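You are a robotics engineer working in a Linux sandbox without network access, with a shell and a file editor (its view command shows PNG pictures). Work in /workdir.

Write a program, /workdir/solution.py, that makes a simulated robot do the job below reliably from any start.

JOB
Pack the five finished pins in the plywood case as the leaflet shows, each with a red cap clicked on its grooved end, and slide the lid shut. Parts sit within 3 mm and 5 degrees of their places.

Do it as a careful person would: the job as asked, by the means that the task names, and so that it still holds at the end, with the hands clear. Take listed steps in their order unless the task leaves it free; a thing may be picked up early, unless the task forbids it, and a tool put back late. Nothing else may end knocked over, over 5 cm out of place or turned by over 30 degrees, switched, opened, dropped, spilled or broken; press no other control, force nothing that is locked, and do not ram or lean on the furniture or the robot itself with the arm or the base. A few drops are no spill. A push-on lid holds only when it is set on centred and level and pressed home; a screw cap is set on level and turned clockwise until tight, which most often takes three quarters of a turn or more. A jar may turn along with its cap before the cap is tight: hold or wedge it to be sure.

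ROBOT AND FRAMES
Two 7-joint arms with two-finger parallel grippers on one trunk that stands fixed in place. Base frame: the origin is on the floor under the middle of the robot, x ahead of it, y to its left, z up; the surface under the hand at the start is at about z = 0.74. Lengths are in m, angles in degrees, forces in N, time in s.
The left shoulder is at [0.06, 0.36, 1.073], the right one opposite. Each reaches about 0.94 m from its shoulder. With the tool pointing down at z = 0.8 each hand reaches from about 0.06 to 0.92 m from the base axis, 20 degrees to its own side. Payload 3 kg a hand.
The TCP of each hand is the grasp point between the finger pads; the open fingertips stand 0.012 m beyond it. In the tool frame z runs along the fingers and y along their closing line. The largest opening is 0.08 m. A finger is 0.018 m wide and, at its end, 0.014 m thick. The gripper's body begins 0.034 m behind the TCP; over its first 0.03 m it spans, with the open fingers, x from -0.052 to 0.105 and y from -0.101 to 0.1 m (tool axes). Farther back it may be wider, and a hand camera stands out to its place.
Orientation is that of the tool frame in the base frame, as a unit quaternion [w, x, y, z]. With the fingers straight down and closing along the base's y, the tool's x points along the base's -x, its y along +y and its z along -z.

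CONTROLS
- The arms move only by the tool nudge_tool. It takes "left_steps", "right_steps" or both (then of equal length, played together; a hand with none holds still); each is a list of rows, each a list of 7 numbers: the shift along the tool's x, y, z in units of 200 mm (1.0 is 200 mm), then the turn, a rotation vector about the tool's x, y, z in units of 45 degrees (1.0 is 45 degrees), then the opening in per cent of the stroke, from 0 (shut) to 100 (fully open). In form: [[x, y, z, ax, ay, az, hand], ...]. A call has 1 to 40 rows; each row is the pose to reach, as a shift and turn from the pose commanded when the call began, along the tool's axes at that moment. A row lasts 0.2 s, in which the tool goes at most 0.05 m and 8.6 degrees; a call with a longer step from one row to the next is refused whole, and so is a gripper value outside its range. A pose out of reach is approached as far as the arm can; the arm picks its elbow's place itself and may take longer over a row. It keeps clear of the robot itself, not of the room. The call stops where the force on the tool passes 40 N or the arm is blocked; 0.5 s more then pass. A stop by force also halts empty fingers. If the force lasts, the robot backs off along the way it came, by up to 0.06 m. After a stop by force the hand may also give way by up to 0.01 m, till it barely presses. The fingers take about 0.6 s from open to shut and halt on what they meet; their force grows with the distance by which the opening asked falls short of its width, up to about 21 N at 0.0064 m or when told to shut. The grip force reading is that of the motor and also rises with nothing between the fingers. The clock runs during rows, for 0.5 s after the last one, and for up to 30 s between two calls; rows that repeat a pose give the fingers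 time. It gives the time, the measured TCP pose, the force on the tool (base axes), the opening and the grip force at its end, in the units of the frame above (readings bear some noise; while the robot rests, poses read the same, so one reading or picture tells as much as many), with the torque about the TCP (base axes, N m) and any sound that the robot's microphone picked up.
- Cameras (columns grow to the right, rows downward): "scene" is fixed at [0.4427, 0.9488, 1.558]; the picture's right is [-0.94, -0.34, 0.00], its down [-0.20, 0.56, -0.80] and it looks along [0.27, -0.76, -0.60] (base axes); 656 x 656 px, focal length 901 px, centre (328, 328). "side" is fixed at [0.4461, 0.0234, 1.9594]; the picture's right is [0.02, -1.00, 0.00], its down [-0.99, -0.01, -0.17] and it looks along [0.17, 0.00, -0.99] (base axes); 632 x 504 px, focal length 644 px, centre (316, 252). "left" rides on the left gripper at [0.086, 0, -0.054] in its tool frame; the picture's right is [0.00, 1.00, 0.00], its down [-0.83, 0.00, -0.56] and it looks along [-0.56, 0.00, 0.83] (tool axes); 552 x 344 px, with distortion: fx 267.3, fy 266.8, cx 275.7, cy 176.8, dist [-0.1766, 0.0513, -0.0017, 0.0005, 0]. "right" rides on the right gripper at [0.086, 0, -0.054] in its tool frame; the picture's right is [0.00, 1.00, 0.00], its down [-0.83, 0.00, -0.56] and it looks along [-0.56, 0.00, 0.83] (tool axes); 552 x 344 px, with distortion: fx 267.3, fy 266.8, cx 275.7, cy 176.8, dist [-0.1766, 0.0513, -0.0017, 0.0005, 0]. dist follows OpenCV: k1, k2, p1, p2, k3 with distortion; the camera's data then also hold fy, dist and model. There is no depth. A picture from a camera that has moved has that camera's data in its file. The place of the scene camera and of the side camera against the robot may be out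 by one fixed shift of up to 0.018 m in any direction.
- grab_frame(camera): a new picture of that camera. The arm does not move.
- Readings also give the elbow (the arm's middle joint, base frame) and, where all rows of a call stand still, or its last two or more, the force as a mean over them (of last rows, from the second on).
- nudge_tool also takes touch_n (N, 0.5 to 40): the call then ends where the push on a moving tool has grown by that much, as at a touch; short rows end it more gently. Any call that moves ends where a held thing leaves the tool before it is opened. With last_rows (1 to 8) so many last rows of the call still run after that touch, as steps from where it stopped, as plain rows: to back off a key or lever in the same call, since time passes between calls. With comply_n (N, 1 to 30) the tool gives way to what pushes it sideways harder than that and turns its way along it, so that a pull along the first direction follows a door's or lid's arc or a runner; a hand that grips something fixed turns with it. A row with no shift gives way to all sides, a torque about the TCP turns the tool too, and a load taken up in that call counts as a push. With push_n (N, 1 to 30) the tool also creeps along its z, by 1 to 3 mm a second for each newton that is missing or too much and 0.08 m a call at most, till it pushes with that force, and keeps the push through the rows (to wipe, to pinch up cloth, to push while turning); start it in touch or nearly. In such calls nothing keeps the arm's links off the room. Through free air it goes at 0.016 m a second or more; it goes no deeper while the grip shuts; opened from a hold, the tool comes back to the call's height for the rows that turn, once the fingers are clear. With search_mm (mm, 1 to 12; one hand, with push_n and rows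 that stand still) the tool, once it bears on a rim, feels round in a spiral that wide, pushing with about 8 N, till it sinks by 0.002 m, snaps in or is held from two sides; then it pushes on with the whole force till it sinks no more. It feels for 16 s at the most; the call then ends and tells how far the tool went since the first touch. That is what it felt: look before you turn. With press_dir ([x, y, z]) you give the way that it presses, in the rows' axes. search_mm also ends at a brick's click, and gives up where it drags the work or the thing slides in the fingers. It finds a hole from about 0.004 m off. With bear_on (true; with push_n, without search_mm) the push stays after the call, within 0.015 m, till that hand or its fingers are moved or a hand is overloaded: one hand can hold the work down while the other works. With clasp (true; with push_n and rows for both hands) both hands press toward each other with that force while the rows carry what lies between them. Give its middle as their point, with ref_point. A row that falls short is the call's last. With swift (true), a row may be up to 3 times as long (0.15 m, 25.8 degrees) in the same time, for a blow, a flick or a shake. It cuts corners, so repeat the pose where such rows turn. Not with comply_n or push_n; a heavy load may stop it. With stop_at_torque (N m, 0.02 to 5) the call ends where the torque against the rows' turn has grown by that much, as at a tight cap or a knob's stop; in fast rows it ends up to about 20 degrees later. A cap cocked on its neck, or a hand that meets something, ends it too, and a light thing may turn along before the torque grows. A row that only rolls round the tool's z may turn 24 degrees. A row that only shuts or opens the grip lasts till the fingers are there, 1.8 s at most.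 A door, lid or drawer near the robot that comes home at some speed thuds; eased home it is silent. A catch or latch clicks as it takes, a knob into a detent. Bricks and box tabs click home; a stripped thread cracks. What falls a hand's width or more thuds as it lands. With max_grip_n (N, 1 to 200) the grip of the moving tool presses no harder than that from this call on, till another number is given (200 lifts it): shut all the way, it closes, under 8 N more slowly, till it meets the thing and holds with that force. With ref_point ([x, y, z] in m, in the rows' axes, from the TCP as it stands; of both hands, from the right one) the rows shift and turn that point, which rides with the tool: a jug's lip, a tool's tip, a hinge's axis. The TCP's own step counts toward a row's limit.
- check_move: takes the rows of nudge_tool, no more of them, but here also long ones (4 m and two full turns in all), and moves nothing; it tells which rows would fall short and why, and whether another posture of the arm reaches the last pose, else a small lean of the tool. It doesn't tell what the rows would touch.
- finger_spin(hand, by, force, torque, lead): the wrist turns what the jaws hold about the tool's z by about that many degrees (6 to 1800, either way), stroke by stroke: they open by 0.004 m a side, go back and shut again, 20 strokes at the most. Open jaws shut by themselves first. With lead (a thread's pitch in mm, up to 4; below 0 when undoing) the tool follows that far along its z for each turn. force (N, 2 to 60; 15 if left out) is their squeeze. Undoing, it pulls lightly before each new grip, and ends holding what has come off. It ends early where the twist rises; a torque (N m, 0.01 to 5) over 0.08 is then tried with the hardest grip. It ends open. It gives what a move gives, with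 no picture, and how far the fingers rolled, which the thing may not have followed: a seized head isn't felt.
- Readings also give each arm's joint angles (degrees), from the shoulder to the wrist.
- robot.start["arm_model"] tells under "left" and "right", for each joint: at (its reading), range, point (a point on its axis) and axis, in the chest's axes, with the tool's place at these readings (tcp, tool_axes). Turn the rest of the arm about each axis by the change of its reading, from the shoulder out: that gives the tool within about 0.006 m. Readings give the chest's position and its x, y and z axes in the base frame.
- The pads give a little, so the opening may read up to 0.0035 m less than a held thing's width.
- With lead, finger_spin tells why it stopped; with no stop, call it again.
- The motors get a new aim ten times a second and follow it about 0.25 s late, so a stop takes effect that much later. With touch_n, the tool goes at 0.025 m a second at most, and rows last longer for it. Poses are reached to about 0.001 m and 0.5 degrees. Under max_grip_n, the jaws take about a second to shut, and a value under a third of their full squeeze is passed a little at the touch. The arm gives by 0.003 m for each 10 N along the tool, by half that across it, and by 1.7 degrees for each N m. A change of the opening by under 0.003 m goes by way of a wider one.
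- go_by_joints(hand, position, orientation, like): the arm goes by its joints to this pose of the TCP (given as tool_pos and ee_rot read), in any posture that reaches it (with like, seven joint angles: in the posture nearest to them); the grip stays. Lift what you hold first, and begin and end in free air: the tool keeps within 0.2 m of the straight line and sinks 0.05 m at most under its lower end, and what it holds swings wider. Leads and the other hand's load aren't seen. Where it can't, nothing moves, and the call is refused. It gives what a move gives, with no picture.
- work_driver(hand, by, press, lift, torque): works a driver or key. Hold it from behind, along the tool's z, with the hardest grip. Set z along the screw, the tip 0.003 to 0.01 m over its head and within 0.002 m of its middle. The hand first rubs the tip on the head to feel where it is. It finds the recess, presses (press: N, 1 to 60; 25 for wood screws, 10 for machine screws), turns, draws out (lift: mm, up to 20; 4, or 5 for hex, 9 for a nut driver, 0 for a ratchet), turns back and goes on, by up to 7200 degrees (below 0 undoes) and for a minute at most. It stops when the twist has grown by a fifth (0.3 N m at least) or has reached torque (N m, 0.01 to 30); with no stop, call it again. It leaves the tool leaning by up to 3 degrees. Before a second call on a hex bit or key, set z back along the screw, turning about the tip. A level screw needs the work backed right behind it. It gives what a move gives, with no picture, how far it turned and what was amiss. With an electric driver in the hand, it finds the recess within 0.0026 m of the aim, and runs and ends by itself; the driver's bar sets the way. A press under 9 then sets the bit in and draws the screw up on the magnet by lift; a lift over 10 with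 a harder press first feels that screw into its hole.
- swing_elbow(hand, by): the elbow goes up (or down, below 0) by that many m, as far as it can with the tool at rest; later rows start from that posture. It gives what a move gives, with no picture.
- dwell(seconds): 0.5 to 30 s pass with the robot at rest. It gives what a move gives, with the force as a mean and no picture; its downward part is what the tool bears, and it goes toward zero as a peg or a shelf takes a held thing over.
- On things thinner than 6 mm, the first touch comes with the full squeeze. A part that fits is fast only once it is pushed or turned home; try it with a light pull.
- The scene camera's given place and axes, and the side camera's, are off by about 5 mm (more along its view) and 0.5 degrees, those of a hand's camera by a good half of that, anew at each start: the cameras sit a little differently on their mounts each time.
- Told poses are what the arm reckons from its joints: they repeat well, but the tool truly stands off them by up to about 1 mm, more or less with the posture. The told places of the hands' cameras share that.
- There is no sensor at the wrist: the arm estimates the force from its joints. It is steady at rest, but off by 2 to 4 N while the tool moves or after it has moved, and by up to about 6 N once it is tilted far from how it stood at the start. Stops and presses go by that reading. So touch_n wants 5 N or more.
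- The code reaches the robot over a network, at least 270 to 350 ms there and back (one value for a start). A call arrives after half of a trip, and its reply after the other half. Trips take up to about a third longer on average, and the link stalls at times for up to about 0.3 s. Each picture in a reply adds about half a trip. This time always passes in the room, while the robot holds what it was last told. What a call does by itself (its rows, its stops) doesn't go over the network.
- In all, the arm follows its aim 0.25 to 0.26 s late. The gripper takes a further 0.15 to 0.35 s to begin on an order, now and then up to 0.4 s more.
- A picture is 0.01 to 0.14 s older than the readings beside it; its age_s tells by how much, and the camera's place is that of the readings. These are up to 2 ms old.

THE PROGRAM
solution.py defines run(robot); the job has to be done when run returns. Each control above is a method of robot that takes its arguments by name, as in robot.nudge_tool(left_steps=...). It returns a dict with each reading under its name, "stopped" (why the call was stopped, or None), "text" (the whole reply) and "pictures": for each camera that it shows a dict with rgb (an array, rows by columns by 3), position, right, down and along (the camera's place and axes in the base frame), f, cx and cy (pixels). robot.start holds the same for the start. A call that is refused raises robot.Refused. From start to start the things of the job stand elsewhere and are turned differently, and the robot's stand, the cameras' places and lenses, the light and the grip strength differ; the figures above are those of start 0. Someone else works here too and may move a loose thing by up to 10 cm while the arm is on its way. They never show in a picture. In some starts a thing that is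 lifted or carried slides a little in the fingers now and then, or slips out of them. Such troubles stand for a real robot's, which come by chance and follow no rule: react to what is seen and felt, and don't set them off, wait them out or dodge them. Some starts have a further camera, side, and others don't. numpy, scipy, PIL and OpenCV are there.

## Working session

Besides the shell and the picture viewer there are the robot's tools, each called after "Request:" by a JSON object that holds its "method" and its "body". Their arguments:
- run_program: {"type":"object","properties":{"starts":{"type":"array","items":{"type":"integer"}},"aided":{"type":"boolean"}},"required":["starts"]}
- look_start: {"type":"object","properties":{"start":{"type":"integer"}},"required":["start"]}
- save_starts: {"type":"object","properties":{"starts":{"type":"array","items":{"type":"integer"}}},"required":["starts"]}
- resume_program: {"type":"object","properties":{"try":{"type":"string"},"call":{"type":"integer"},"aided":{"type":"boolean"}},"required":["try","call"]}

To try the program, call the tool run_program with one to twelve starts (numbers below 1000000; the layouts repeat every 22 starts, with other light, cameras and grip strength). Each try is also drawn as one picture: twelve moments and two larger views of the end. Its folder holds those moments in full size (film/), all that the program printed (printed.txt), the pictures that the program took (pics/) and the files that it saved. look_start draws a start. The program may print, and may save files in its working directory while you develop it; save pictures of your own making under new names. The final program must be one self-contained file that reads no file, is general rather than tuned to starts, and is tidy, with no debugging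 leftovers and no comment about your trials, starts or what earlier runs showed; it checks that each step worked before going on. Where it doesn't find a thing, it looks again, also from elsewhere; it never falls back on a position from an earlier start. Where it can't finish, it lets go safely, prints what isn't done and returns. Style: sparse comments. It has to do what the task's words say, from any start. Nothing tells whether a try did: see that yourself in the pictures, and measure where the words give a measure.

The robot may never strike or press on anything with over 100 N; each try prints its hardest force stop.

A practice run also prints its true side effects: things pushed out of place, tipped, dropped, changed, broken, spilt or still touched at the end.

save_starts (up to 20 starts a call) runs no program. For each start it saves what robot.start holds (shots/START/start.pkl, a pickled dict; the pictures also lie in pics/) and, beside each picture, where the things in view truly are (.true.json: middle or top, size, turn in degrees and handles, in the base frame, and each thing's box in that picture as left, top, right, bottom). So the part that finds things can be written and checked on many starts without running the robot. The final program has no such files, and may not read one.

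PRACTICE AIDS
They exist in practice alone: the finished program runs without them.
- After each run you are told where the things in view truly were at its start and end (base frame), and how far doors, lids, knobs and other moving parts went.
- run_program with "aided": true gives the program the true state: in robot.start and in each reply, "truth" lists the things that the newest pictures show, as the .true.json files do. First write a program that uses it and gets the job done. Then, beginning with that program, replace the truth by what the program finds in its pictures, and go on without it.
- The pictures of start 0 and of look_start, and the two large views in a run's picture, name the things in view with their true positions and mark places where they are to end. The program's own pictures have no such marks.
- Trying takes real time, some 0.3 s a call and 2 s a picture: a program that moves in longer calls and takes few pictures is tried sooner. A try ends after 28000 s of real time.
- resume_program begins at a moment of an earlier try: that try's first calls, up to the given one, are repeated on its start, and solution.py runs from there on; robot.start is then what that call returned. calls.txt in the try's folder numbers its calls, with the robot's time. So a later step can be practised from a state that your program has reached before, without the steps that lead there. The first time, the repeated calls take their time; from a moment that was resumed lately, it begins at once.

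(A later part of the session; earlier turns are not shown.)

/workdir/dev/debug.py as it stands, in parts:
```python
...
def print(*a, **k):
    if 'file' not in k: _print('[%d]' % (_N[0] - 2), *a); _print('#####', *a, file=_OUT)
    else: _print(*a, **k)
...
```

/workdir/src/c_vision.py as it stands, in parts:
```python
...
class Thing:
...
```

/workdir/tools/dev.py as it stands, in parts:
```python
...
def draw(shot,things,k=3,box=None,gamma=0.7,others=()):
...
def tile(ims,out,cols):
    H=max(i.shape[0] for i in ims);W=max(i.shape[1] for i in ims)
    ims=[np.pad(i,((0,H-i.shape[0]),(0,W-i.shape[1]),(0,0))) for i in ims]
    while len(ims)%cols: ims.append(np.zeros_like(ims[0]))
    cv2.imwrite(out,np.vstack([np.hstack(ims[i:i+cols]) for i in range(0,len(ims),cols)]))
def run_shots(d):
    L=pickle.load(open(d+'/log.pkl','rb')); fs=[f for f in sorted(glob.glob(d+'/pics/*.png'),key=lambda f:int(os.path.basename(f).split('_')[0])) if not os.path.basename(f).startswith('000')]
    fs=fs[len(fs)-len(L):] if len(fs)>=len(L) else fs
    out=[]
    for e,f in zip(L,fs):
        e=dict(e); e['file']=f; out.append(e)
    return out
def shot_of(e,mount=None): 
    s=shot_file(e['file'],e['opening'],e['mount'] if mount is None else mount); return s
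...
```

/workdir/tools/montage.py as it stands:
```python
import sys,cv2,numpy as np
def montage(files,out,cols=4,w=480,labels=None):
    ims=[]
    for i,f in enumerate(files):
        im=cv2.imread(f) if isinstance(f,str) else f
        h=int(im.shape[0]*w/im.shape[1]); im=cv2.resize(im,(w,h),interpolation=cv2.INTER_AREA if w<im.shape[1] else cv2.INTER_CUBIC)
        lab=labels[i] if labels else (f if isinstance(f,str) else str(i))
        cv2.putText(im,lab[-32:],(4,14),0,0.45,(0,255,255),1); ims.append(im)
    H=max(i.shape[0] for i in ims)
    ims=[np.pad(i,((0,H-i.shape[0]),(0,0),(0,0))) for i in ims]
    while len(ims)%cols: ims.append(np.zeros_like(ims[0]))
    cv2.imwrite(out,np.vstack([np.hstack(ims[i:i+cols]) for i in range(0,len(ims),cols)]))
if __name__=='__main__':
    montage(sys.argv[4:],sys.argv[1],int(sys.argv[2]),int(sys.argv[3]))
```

```bash
cd /workdir
cp /tmp/t10.py tools/plan_test.py; cat runs/012_start0/printed.txt; grep -E 'fit|####|stopped|snap|thud' runs/012_start0/trace.txt | cut -c1-230 | sed 's/  */ /g' | sed -n '20,200p'
```

```text
 fit calibrate<calibrate<find_parts case [793.2 -34.3 -4.4 0.4 -0.4 -6.2] d [ 3.2 7.4 -4.4 0.4 -0.4 -1.5] 0.92 ERR [ 1. 2.5 -4.4] tilt 0 yaw -0.2
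 fit find<collect<survey lid [ 665.3 -317. -0. -0. -0. -10.3] d [-0.6 0.8 -0. -0. -0. 1.7] 0.94 ERR [-0.7 -0. -0. ] tilt 0 yaw -0.3
 fit find<collect<survey beech comb [ 846.6 -279.8 -0. 0. 0. -20.9] d [ 0.9 -1.9 -0. 0. 0. 0.1] 0.80 ERR [-0.4 -0.8 -0. ] tilt 0 yaw 0.1
 fit find<collect<survey beech comb [ 912. -250.1 -0. -0. 0. -5. ] d [-0.6 -0.9 -0. -0. 0. 1. ] 0.76 ERR [ 0. -0.1 -0. ] tilt 0 yaw -0.0
 fit confirm<grasp<bring_case case [792. -37.2 -0. 0. -0. -6. ] d [-0.2 0.3 0. 0. -0. -0. ] 0.95 ERR [-0. -0.2 -0. ] tilt 0 yaw 0.0
 fit confirm<bring_case<pack_comb case [679.1 -50.2 0. -0. 0. 5.9] d [-0.9 -0.1 0. -0. 0. -0.1] 0.99 ERR [ 0.1 -0.2 0. ] tilt 0 yaw -0.1
 fit confirm<grasp<take beech comb [ 846.6 -279.1 0. 0. -0. -20.9] d [-0.3 0.6 0. 0. -0. 0. ] 0.84 ERR [-0.4 -0.1 0. ] tilt 0 yaw 0.1
 fit check_load<pack_comb<run beech comb [716.4 -46.2 83.4 0.2 -0.1 5.7] d [-0.2 0.5 0.2 0. 0. -0.1] 0.67 ERR [0.4 0.7 0.4] tilt 3 yaw -0.3
 fit confirm<pack_comb<run case [678.9 -50.2 0. -0. 0. 5.9] d [-0.2 -0.1 0. -0. 0. -0. ] 0.94 ERR [-0.1 -0.2 0. ] tilt 0 yaw -0.1
 fit confirm<check_packed<pack_comb case [678.5 -51.8 0. -0. 0. 5.8] d [-0.6 -1.6 0. -0. 0. -0.1] 0.96 ERR [-0.5 0.2 0. ] tilt 0 yaw -0.2
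 fit check_packed<pack_comb<run beech comb [716.6 -47.6 6.4 0.1 -0. 5.9] d [ 0.3 0.3 0.4 0.1 -0. 0.1] 0.64 ERR [-0.4 0.4 0.4] tilt 0 yaw -0.1
 fit confirm<rake<fetch beech comb [ 910.9 -249.8 -0. -0. -0. -5.1] d [-1.1 0.2 -0. 0. -0. -0.1] 0.81 ERR [-1.1 0.2 -0. ] tilt 0 yaw -0.1
 fit confirm<rake<fetch beech comb [ 824.9 -245.9 -0. -0. -0. -5.5] d [-1.3 3.8 -0. -0. -0. -0.4] 0.64 ERR [-1.1 -0.9 -0. ] tilt 0 yaw -0.5
 fit confirm<grasp<take beech comb [ 826.1 -244.9 -0. 0. -0. -5.5] d [ 1. 1.1 0. 0. -0. -0. ] 0.79 ERR [ 0.1 0.1 -0. ] tilt 0 yaw -0.5
 fit check_load<pack_comb<run beech comb [640.6 -54.8 82.2 0. -0.2 5.6] d [-0.3 0.2 0.1 -0. 0. -0.2] 0.79 ERR [-0.4 0.2 0.2] tilt 0 yaw -0.4
 fit confirm<pack_comb<run case [679.2 -51.7 0. -0. -0. 5.8] d [ 0.7 0.1 0. -0. -0. -0. ] 0.95 ERR [0.2 0.3 0. ] tilt 0 yaw -0.2
 66 140.0 r pack_comb<run<run [643.9 -72.4 28.7] yaw 96.0 [0.1 0.1] w 11.2 F [-2. -0.9 -1.3] q 7 46 21 101 -25 37 -55 stopped in row 10 (right hand): the force on the tool changed by as much as was asked; the commanded pose now
 fit confirm<check_packed<pack_comb case [679.8 -52.5 0. -0. -0. 6. ] d [ 0.5 -0.9 0. 0. -0. 0.2] 0.97 ERR [-0.2 0.5 0. ] tilt 0 yaw -0.0
 fit check_packed<pack_comb<run beech comb [642.4 -56.4 5.7 0.4 0.1 5.9] d [ 0.5 0. -0.3 0.4 0. -0. ] 0.72 ERR [ 0.4 0.5 -0.3] tilt 0 yaw -0.1
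 fit confirm<grasp<take cap [558.8 226. 0. -0. 0. -0. ] d [ 1. -0.1 0. 0. -0. -0. ] 0.99 ERR [1.8 0. 0. ] tilt 0
 fit confirm<cap_pin<run block [741.2 282.3 -0. 0. 0. 12.3] d [ 0.9 -0.4 -0. -0. 0. 0. ] 0.92 
 fit check_load<cap_pin<run cap [721.9 370.3 180.8 -0. 0.3 12. ] d [-0.2 0.4 0.1 0. 0. 0. ] 0.97 ERR [2. 1.3 0.8] tilt 0
 fit cap_pin<run<run pin [722.2 370.2 8. -0.1 0.2 12.3] d [ 0.1 0. -0. -0.1 0.2 0. ] 0.88 ERR [ 2.4 0.4 -0. ] tilt 0
 84 174.2 l cap_pin<run<run [723.8 370.2 161. ] yaw -2.9 [ 0.1 -0.2] w 16.5 F [-0.4 -1. 7.2] q -31 37 35 100 -26 52 12 snap 
 fit draw_pin<pack_pin<run capped pin [722.2 370.7 7.9 -0.6 -0.4 12.3] d [ 0.2 0.4 -0.1 -0.6 -0.3 0. ] 0.86 ERR [ 0.6 1.4 -0.1] tilt 0
 fit check_load<pack_pin<run capped pin [ 598.3 1.5 93.7 -115.6 12.7 -114.6] d [-0.5 0.7 -0.6 0.2 0.3 -0. ] 0.93 ERR [0.9 0.8 0.2] tilt 90
 fit confirm<pack_pin<run case [680.7 -52. 0. 0. -0. 6.3] d [ 1. 0.4 -0. 0. -0. 0.3] 0.81 ERR [0.7 1. 0. ] tilt 0 yaw 0.3
 fit confirm<check_packed<pack_pin case [680.9 -51.3 0. 0. -0. 6. ] d [ 0.3 0.7 0. -0. -0. -0.3] 0.91 ERR [0.9 0.7 0. ] tilt 0 yaw 0.0
 fit check_packed<pack_pin<run capped pin [ 599. 4.8 25.1 -123.6 -6.1 -125.1] d [-1.4 -0.3 0.3 -0.3 0.7 -0. ] 0.83 ERR [-1.4 0.2 -0.1] tilt 90
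 fit confirm<grasp<take cap [593.3 239.8 0. 0. 0. -0. ] d [ 1.2 0.1 0. 0. 0. -0. ] 0.99 ERR [2.3 0.8 0. ] tilt 0
 fit confirm<cap_pin<run block [741.2 282.2 -0. 0. 0. 12.3] d [-0. -0.1 -0. 0. 0. -0. ] 0.92 
 fit check_load<cap_pin<run cap [731.4 326.6 182.7 0.3 -0.2 12.6] d [ 0.8 0.2 0.1 0. -0. -0. ] 0.91 ERR [ 3.4 0.5 -0.3] tilt 1
 fit cap_pin<run<run pin [731.7 326.3 8. -0.1 0.3 12.3] d [ 0.1 0.1 -0. -0. 0.3 -0. ] 0.87 ERR [ 2.1 0.4 -0. ] tilt 0
120 246.0 l cap_pin<run<run [732. 326. 159.4] yaw -2.5 [-0.1 -0.1] w 16.5 F [-0.1 -1.4 4.6] q 4 33 -1 98 1 49 0 snap 
 fit draw_pin<pack_pin<run capped pin [731.2 326.2 8. -0.5 -0.3 12.3] d [-0.4 0.1 -0. -0.5 -0.2 0. ] 0.87 ERR [ 0.8 0.7 -0. ] tilt 0
 fit check_load<pack_pin<run capped pin [ 612.2 -118.2 97.3 119.3 25. 120.3] d [ 2.3 0.3 -0.6 0. -0.7 0. ] 0.80 ERR [0.9 1.1 1.7] tilt 90
 fit confirm<pack_pin<run case [680.9 -51. 0. 0. -0. 5.8] d [ 0. 0.3 0. -0. -0. -0.2] 0.76 ERR [0.9 1. 0. ] tilt 0 yaw -0.2
 fit confirm<check_packed<pack_pin case [680.6 -51.1 0. 0. -0. 5.9] d [-0.3 -0.1 -0. -0. -0. 0.1] 0.89 ERR [ 0.6 -0.1 0. ] tilt 0 yaw -0.1
 fit check_packed<pack_pin<run capped pin [ 612. -121.9 26.5 -124.5 -6.3 -124.1] d [-0. -0.6 0.5 -0.1 -0.2 0. ] 0.89 ERR [0.6 0.7 0.2] tilt 90
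 fit confirm<grasp<take cap [572.4 320.2 0. 0. 0. -0. ] d [ 1.4 0.2 0. 0. -0. -0. ] 0.99 ERR [2.4 0.2 0. ] tilt 0
 fit confirm<cap_pin<run block [741.5 282.4 -0. 0. 0. 12.2] d [ 0.3 0.2 -0. 0. 0. -0.1] 0.93 
 fit check_load<cap_pin<run cap [742.1 282.5 181.6 0.4 -0.1 12.6] d [ 0.6 0.2 0.1 0. -0. 0. ] 0.95 ERR [2.1 0.5 0.6] tilt 1
 fit cap_pin<run<run pin [741.6 282.5 8. 0. 0.3 12.2] d [ 0.1 0.1 -0. 0. 0.3 0. ] 0.83 ERR [ 2. 0.5 -0. ] tilt 0
153 313.9 l cap_pin<run<run [742.6 282.3 160.1] yaw -2.9 [-0.1 -0.3] w 16.5 F [ 0. -0.7 5.5] q 4 35 3 94 -2 51 5 snap 
 fit draw_pin<pack_pin<run capped pin [741.3 282.6 7.9 -0.5 -0.3 12.2] d [-0.1 0.3 -0.1 -0.5 -0.3 0. ] 0.89 ERR [ 0.8 1.2 -0.1] tilt 0
 fit check_load<pack_pin<run capped pin [ 602.5 -26.6 93.3 -123.4 -6.2 -124.9] d [ 0.2 0.6 -1. 0.2 0.5 0. ] 0.89 ERR [1.1 0.2 0.1] tilt 90
 fit confirm<pack_pin<run case [681. -50.8 0. 0. -0. 5.9] d [ 0.4 0.3 0. -0. -0. -0. ] 0.89 ERR [1. 0.2 0. ] tilt 0 yaw -0.1
 fit confirm<check_packed<pack_pin case [680.9 -50.6 0. -0. -0. 5.9] d [-0.1 0.2 0. -0. -0. -0. ] 0.94 ERR [0.9 0.4 0. ] tilt 0 yaw -0.1
 fit check_packed<pack_pin<run capped pin [ 602.9 -26. 26.2 -124.7 -6.3 -123.9] d [-0.3 -0.5 0.9 -0.1 -0.3 0. ] 0.86 ERR [ 0.5 0.6 -0.3] tilt 90
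 fit confirm<grasp<take cap [583.4 140.2 0. 0. 0. 0. ] d [ 1.5 -0.7 0. 0. 0. -0. ] 0.99 ERR [2.4 0.2 0. ] tilt 0
 fit confirm<cap_pin<run block [741. 282.2 -0. 0. 0. 12.2] d [-0.5 -0. -0. -0. 0. -0. ] 0.95 
 fit check_load<cap_pin<run cap [750.8 239.3 181.6 -0.1 -0.2 26.7] d [ 0.4 0.2 0. 0. -0. -0. ] 0.97 ERR [ 2.8 0.3 -0.4] tilt 0
 fit cap_pin<run<run pin [750.6 238.3 8. -0. 0.3 12.2] d [ 0.1 0. 0. -0. 0.3 0. ] 0.78 ERR [ 1.9 0.4 -0. ] tilt 0
189 384.6 l cap_pin<run<run [752. 238.4 159.8] yaw -2.7 [0.1 0.1] w 16.8 F [-0.5 -1.2 6.4] q 16 38 -8 89 6 53 4 snap 
 fit draw_pin<pack_pin<run capped pin [750. 239.1 7.8 -0.4 -0.4 12.2] d [-0.2 0.9 -0.2 -0.4 -0.3 0. ] 0.90 ERR [ 0.5 1.6 -0.2] tilt 0
 fit check_load<pack_pin<run capped pin [ 608.6 -89.2 93.1 -123.9 -6.1 -124.4] d [ 0.5 0.4 -1. 0.1 0.2 -0. ] 0.89 ERR [1.2 0.5 1.5] tilt 90
 fit confirm<pack_pin<run case [680.7 -50.6 0. -0. -0. 5.9] d [-0.2 0. 0. -0. -0. -0. ] 0.90 ERR [0.7 0.4 0. ] tilt 0 yaw -0.1
 fit confirm<check_packed<pack_pin case [680.9 -50.5 0. -0. -0. 5.9] d [ 0.2 0.1 0. 0. -0. -0. ] 0.94 ERR [0.9 0.5 0. ] tilt 0 yaw -0.1
 fit check_packed<pack_pin<run capped pin [ 609.7 -89.7 26.3 -124.6 -6.3 -124.1] d [-0.2 -0.3 1.3 -0.1 -0.2 0. ] 0.87 ERR [ 0.4 0.9 -0. ] tilt 90
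 fit confirm<grasp<take cap [633.5 90.1 0. 0. 0. 0. ] d [ 0.2 -1. 0. 0. 0. -0. ] 0.99 ERR [ 2.5 -0.9 0. ] tilt 0
 fit confirm<cap_pin<run block [741.2 282.5 -0. -0. 0. 12.2] d [ 0.2 0.2 -0. -0. 0. -0. ] 0.95 
 fit check_load<cap_pin<run cap [760.6 195.5 181.6 -0.2 0.3 72.3] d [ 0.5 -0.3 0.1 -0. -0. 0. ] 0.96 ERR [1.7 0.6 0.6] tilt 0
 fit cap_pin<run<run pin [760.1 194.3 8. -0.1 0.3 12.2] d [-0. -0.2 0. -0. 0.3 -0. ] 0.79 ERR [ 2.5 0.4 -0. ] tilt 0
221 450.0 l cap_pin<run<run [760.6 193.7 160.6] yaw -2.7 [-0.1 -0.5] w 16.5 F [ 0. -0.2 6. ] q 17 41 -4 84 4 55 9 snap 
 fit draw_pin<pack_pin<run capped pin [759.9 194.7 7.8 -0.2 -0.2 12.2] d [-0.2 0.3 -0.2 -0.2 -0.2 0. ] 0.89 ERR [ 0.6 1. -0.2] tilt 0
 fit check_load<pack_pin<run capped pin [ 606.1 -57.8 93.5 -124.1 -6.5 -124.6] d [-0.2 0.6 -0.8 0.1 0. 0. ] 0.90 ERR [0.7 0.8 0.8] tilt 90
 fit confirm<pack_pin<run case [680.7 -50.5 0. -0. -0. 5.9] d [-0.2 0. 0. -0. -0. 0. ] 0.91 ERR [0.7 0.5 0. ] tilt 0 yaw -0.1
 fit confirm<check_packed<pack_pin case [680.8 -50.5 0. -0. -0. 5.9] d [ 0.1 0. 0. -0. -0. -0. ] 0.95 ERR [0.8 0.5 0. ] tilt 0 yaw -0.1
 fit check_packed<pack_pin<run capped pin [ 606.1 -57.9 26.2 -124.8 -6.4 -123.8] d [-0.3 -0.3 0.9 -0.1 -0.4 0. ] 0.88 ERR [ 0.7 0.7 -0.3] tilt 90
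 fit confirm<grasp<take black comb [848. 215.8 -0. 0. 0. -1.2] d [-0.2 -0.8 -0. 0. 0. -0. ] 0.88 ERR [ 1. -1.2 0.5] tilt 0 yaw -0.2
 fit check_load<pack_comb<run black comb [718.7 -45.7 84.1 1.5 0.1 5.7] d [ 0.3 -0.4 1.5 1.3 -0. 0.1] 0.78 ERR [1.7 0. 0.6] tilt 1 yaw -0.3
 fit confirm<pack_comb<run case [681.6 -51.5 0. 0. -0. 5.9] d [ 0.7 -1.1 0. 0. 0. -0. ] 0.86 ERR [ 1.6 -0.5 0. ] tilt 0 yaw -0.1
 fit confirm<check_packed<pack_comb case [682.3 -49. 0. 0. -0. 6.1] d [1. 2.4 0. 0. 0. 0.3] 0.91 ERR [1.3 0. 0. ] tilt 0 yaw 0.1
 fit check_packed<pack_comb<run black comb [720.3 -45. 27.8 -0.6 0. 5.9] d [ 0.2 -0.1 0.8 -0.6 0.1 -0.2] 0.64 ERR [1.3 0.1 1.3] tilt 0 yaw -0.1
 fit confirm<rake<fetch black comb [882.1 178.3 -0. 0. 0. 1.1] d [-0.3 -0. -0. 0. -0. -0.3] 0.82 ERR [1.1 0.3 0.5] tilt 0 yaw 0.1
 fit confirm<rake<fetch black comb [842.4 178.4 -0. 0. -0. 1.5] d [ 0.3 0. -0. 0. -0. 0.5] 0.77 ERR [1.4 1.4 0.5] tilt 0 yaw 0.5
 fit confirm<grasp<take black comb [842.9 176.9 -0. 0. 0. 1.6] d [ 0.4 -1.4 -0. 0. 0. 0. ] 0.88 ERR [ 1.9 -0.1 0.5] tilt 0 yaw 0.6
 fit check_load<pack_comb<run black comb [645.8 -54.1 83.4 -0.1 -0. 5.9] d [ 0.3 -2.4 1. -0. -0. -0.1] 0.86 ERR [ 1.8 -1.1 -0.1] tilt 2 yaw -0.1
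 fit confirm<pack_comb<run case [682.5 -48.7 0. 0. -0. 6.2] d [ 0.2 0.3 0. 0. -0. 0.1] 0.89 ERR [1.5 0.3 0. ] tilt 0 yaw 0.2
279 566.0 l pack_comb<run<run [642.8 -33.1 52.2] yaw -83.5 [-0.2 -0.3] w 11.5 F [1.3 1.5 0.2] q 22 50 14 88 -16 44 -41 stopped in row 6 (left hand): the force on the tool changed by as much as was asked; the commanded pose now l
 fit confirm<check_packed<pack_comb case [682.1 -45.6 0. 0. -0. 5.6] d [ 0. 3. 0. 0. -0. -0.6] 0.89 ERR [2.1 0.4 0. ] tilt 0 yaw 0.6
 fit check_packed<pack_comb<run black comb [645.3 -49.2 28.6 -0.4 0.2 6.2] d [ 0.9 -0. 1.6 -0.4 0.3 0.6] 0.69 ERR [ 1.3 -0.2 -5.9] tilt 6 yaw 0.2
 fit confirm<grasp<take lid [ 666.4 -316.5 -0. 0. -0. -10.3] d [ 0.9 0.8 0. 0. -0. -0. ] 0.92 ERR [ 0.4 0.5 -0. ] tilt 0 yaw -0.3
 fit check_load<shut_lid<run lid [748.9 -38.9 105.6 0.8 -0.1 5.3] d [-0.2 -0.1 -0.4 0.9 -0.1 -0.4] 0.85 ERR [-0.1 -0.1 -0.4] tilt 0 yaw -0.7
 fit confirm<shut_lid<run case [680.2 -45.8 0. 0. -0. 5.4] d [-2. -0. -0. -0. 0. -0.2] 0.90 ERR [0.2 0.2 0. ] tilt 0 yaw 0.4
```

View /workdir/runs/012_start0/film.png

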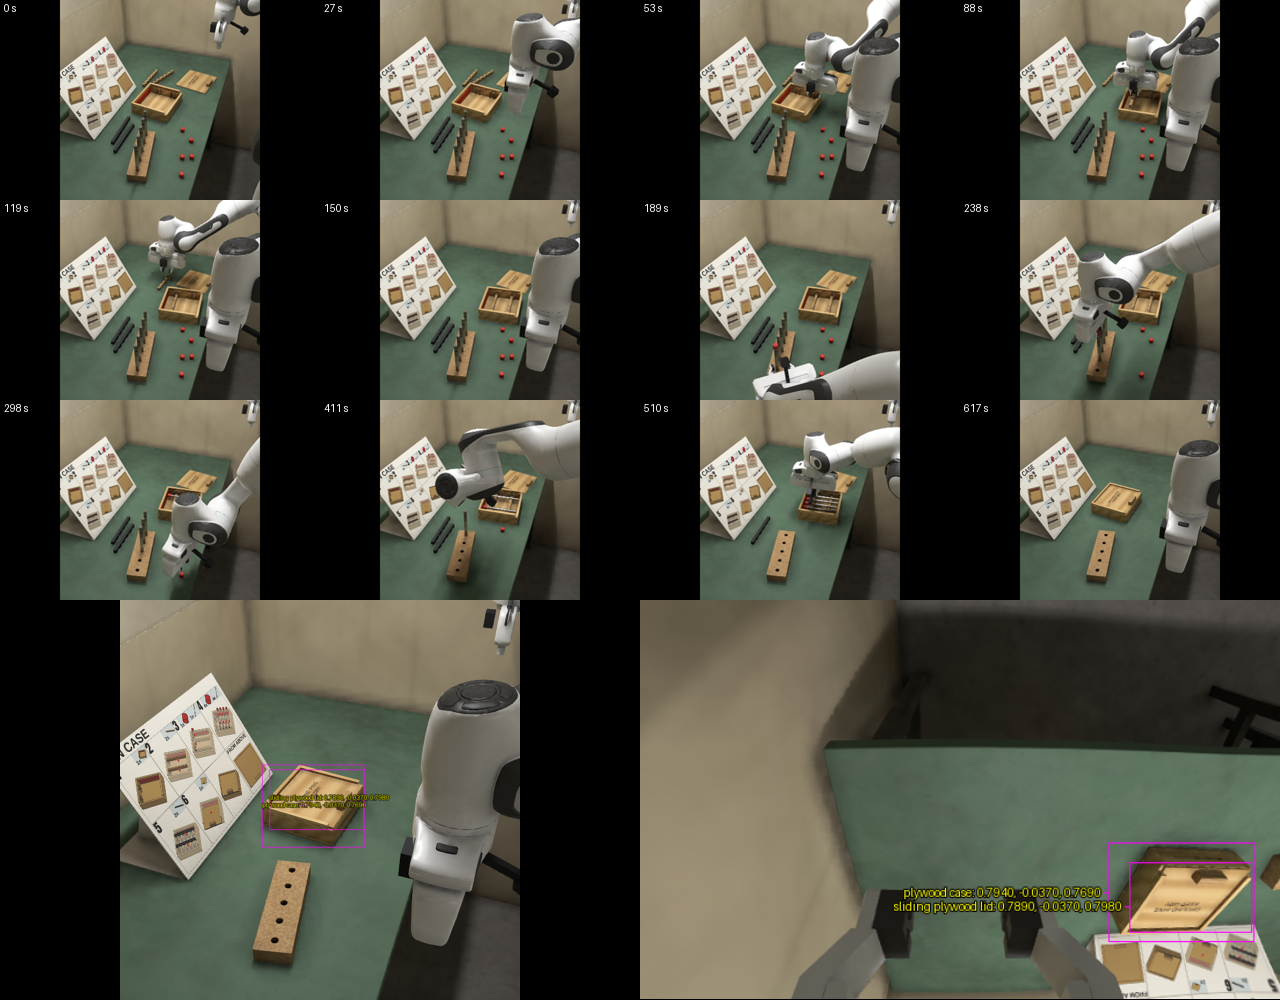

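```bash
cd /workdir && grep -E '^(24[0-9]|27[0-9]|28[0-9]|29[0-9]) ' runs/012_start0/trace.txt | cut -c1-150 | sed 's/  */ /g'; cat > tools/see.py <<'EOF'
from dev import *
d=sys.argv[1]; E={e['n']:e for e in run_shots(d)}; ims=[]; k=int(os.environ.get('K',2))
for n in map(int,sys.argv[2:]):
    e=E[min(E,key=lambda m:abs(m-n))]; s=shot_of(e); print(e['n'],e['file'],e['where'])
    im=draw(s,[] if os.environ.get('RAW') else [Thing(*f) for f in e['fits']],k); cv2.putText(im,str(e['n']),(5,20),0,0.7,(0,255,255),2); ims.append(im)
tile(ims,'/workdir/view/a.png',int(os.environ.get('C',2)))
EOF
RAW=1 ./py tools/see.py runs/012_start0 273 282 245 254
```

```text
240 490.4 l pack_pin<run<run [687.3 -49.5 35.6] yaw -174.3 [-0.2 -0.2] w 11.2 F [-0.1 -0.1 -1. ] q 16 62 26 70 -28 53 -128 
241 491.9 l set_jaws<let_go<pack_pin [687.5 -49.4 35.9] yaw -174.3 [-0.2 -0.2] w 15.2 F [ 0.7 -1.3 -1. ] q 16 62 26 70 -28 53 -128 
242 494.0 l let_go<pack_pin<run [686.9 -49.3 100.4] yaw -174.3 [-0.2 -0.2] w 15.2 F [ 1.1 -1. -1.3] q 14 56 27 73 -27 57 -129 
243 LOOK l check_packed<pack_pin<run drift [ 1.8 -0.5 0.5]
244 499.1 l travel<go<grasp [838.3 232.2 67.5] yaw -91.1 [-0.2 -7.6] w 21.3 F [ 0.6 0.1 -0.8] q 3 61 10 66 -13 47 -75 
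245 LOOK l confirm<grasp<take drift [1.2 0.5 0.1]
246 501.3 l grasp<take<fetch [843.2 230.8 47.3] yaw -91.1 [ 0. -8.] w 21.3 F [ 1.5 -0.3 -1.3] q 3 64 10 62 -14 46 -75 
247 503.3 l grasp<take<fetch [847.7 231.3 18.3] yaw -91.1 [-0.5 -8.2] w 21.3 F [-1. -1.2 -1.1] q 3 69 10 58 -14 46 -76 
248 504.8 l set_jaws<close_on<grasp [848. 231.7 18.8] yaw -91.1 [-0.5 -8.2] w 11.5 F [ 0.2 -0.7 0.7] q 3 69 10 58 -14 46 -76 
249 506.5 l take<fetch<pack_comb [847.6 231.8 58.7] yaw -91.1 [-0.5 -8.2] w 11.5 F [ 0.6 -0.5 -1.1] q 3 64 10 62 -13 48 -76 
270 549.3 l grasp<take<fetch [842. 193. 19.3] yaw -88.6 [ 0.2 -7.9] w 20.8 F [-0.3 0.4 0.1] q 6 70 11 56 -16 48 -69 
271 550.8 l set_jaws<close_on<grasp [842.1 193.1 19.7] yaw -88.6 [ 0.2 -8. ] w 11.5 F [-0.1 -0.4 0.3] q 6 70 11 56 -16 48 -69 
272 552.7 l take<fetch<pack_comb [841.7 193.1 58.5] yaw -88.6 [ 0.2 -8. ] w 11.5 F [ 0.5 -0.2 -3.1] q 5 65 12 60 -16 49 -69 
273 556.2 l travel<go<pack_comb [643.3 -37.3 102. ] yaw -84.1 [-0.2 -0. ] w 11.5 F [ 0.3 -0.9 -1.2] q 21 45 16 88 -14 49 -42 
274 LOOK l pack_comb<run<run drift [1.5 0.5 0.6]
275 558.4 l pack_comb<run<run [642.5 -37.4 87.2] yaw -83.6 [-3.7 -0.5] w 11.5 F [ 1.7 -1.4 -0.7] q 20 45 17 91 -13 43 -43 
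276 560.3 l pack_comb<run<run [642.2 -35.9 75.8] yaw -83.6 [-4.1 -0.6] w 11.5 F [ 0.5 -0.3 -1. ] q 20 46 17 91 -13 42 -43 
277 562.0 l pack_comb<run<run [642. -32.4 76.3] yaw -83.8 [-3.9 -0.1] w 11.5 F [ 0.1 -3.4 -0.7] q 19 46 17 91 -13 42 -44 
278 563.8 l pack_comb<run<run [642.7 -33.1 71.3] yaw -83.7 [ 0. -0.2] w 11.5 F [ 0.9 -1.7 -0.7] q 22 47 15 89 -15 46 -41 
279 566.0 l pack_comb<run<run [642.8 -33.1 52.2] yaw -83.5 [-0.2 -0.3] w 11.5 F [1.3 1.5 0.2] q 22 50 14 88 -16 44 -41 stopped in row 6 (left hand):
280 567.4 l set_jaws<let_go<pack_comb [642.3 -33.3 52. ] yaw -83.5 [ 0.1 -0.1] w 19.5 F [ 1.2 -0.3 -1.6] q 22 50 14 88 -16 45 -41 
281 569.5 l let_go<pack_comb<run [642.5 -33.8 121.9] yaw -83.5 [ 0.1 -0.1] w 19.5 F [ 1.3 -1. -1.9] q 21 42 16 89 -14 50 -42 
282 LOOK l check_packed<pack_comb<run drift [1.5 0.9 0.4]
283 575.4 l travel<park<clear_for [450.6 450.8 308. ] yaw -0.1 [-0.2 -0.1] w 19.5 F [ 1.1 -0.6 0. ] q -10 -24 -3 147 -1 57 -12 
284 579.2 r travel<go<grasp [ 594.9 -303.5 70.3] yaw 79.8 [ 0. -0.] w 40.3 F [-4.5 -0.9 0.1] q -10 26 15 129 -14 27 -64 
285 LOOK r confirm<grasp<take drift [ 0.5 -0.1 -0. ]
286 581.4 r grasp<take<fetch [ 595.6 -303.9 48.3] yaw 79.7 [ 0. -0.] w 40.3 F [-4. 0. -0.2] q -10 29 14 128 -16 25 -62 
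287 583.5 r grasp<take<fetch [ 596.6 -303.5 20.6] yaw 79.7 [ 0. -0.] w 40.3 F [-4.4 0.4 -2. ] q -8 33 12 127 -18 22 -61 
288 585.1 r set_jaws<close_on<grasp [ 596.4 -303.6 20.5] yaw 79.8 [ 0. -0.] w 15.8 F [-3.9 -0.5 -1.4] q -8 33 12 127 -18 22 -61 
289 587.0 r take<fetch<shut_lid [ 595.6 -303.7 60.1] yaw 79.7 [0.1 0.1] w 15.8 F [-3.4 -0.1 -3.3] q -10 27 15 128 -15 26 -63 
290 590.3 r travel<go<shut_lid [677.5 -45.8 125.9] yaw 95.7 [ 0. -0.2] w 15.8 F [-3.2 -1.8 -3. ] q 9 41 22 92 -18 50 -58 
291 LOOK r shut_lid<run<run drift [ 0.2 -0.4 0.1]
292 593.7 r shut_lid<run<run [442.9 -67.7 82.1] yaw 95.6 [-1. 2.] w 15.8 F [-4. -1.1 -2.6] q 9 19 26 139 -18 27 -46 
293 595.6 r shut_lid<run<run [445. -67.4 72.2] yaw 95.8 [-0.7 1.9] w 15.8 F [-3.4 -1.1 2.1] q 10 21 25 138 -19 26 -45 
294 603.3 r shut_lid<run<run [606.1 -52.8 66.6] yaw 95.6 [-1.5 0.3] w 15.8 F [-5.9 -0.9 -1.6] q 10 38 20 108 -22 38 -52 
295 LOOK r shut_lid<run<run drift [ 0.5 -0.4 0.3]
296 608.2 r shut_lid<run<run [718.3 -29.5 66.4] yaw 84.4 [-1.5 0.3] w 15.8 F [-3.7 -3.1 -0.9] q 15 55 16 75 -18 53 -48 
297 609.6 r set_jaws<let_go<shut_lid [718.4 -29.3 66.7] yaw 84.4 [-1.3 0.4] w 31.8 F [-3.5 -1.6 -2.1] q 15 55 17 75 -18 53 -48 
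298 611.9 r let_go<shut_lid<run [719. -27.5 156.3] yaw 84.4 [-1.3 0.4] w 31.8 F [-3.2 -1.4 -2.2] q 14 47 18 76 -16 61 -49 
299 LOOK r shut_lid<run<run drift [ 0.1 -0.3 0.2]
274 runs/012_start0/pics/319_left.png pack_comb<run<run
282 runs/012_start0/pics/328_left.png check_packed<pack_comb<run
245 runs/012_start0/pics/288_left.png confirm<grasp<take
251 runs/012_start0/pics/295_left.png pack_comb<run<run
```

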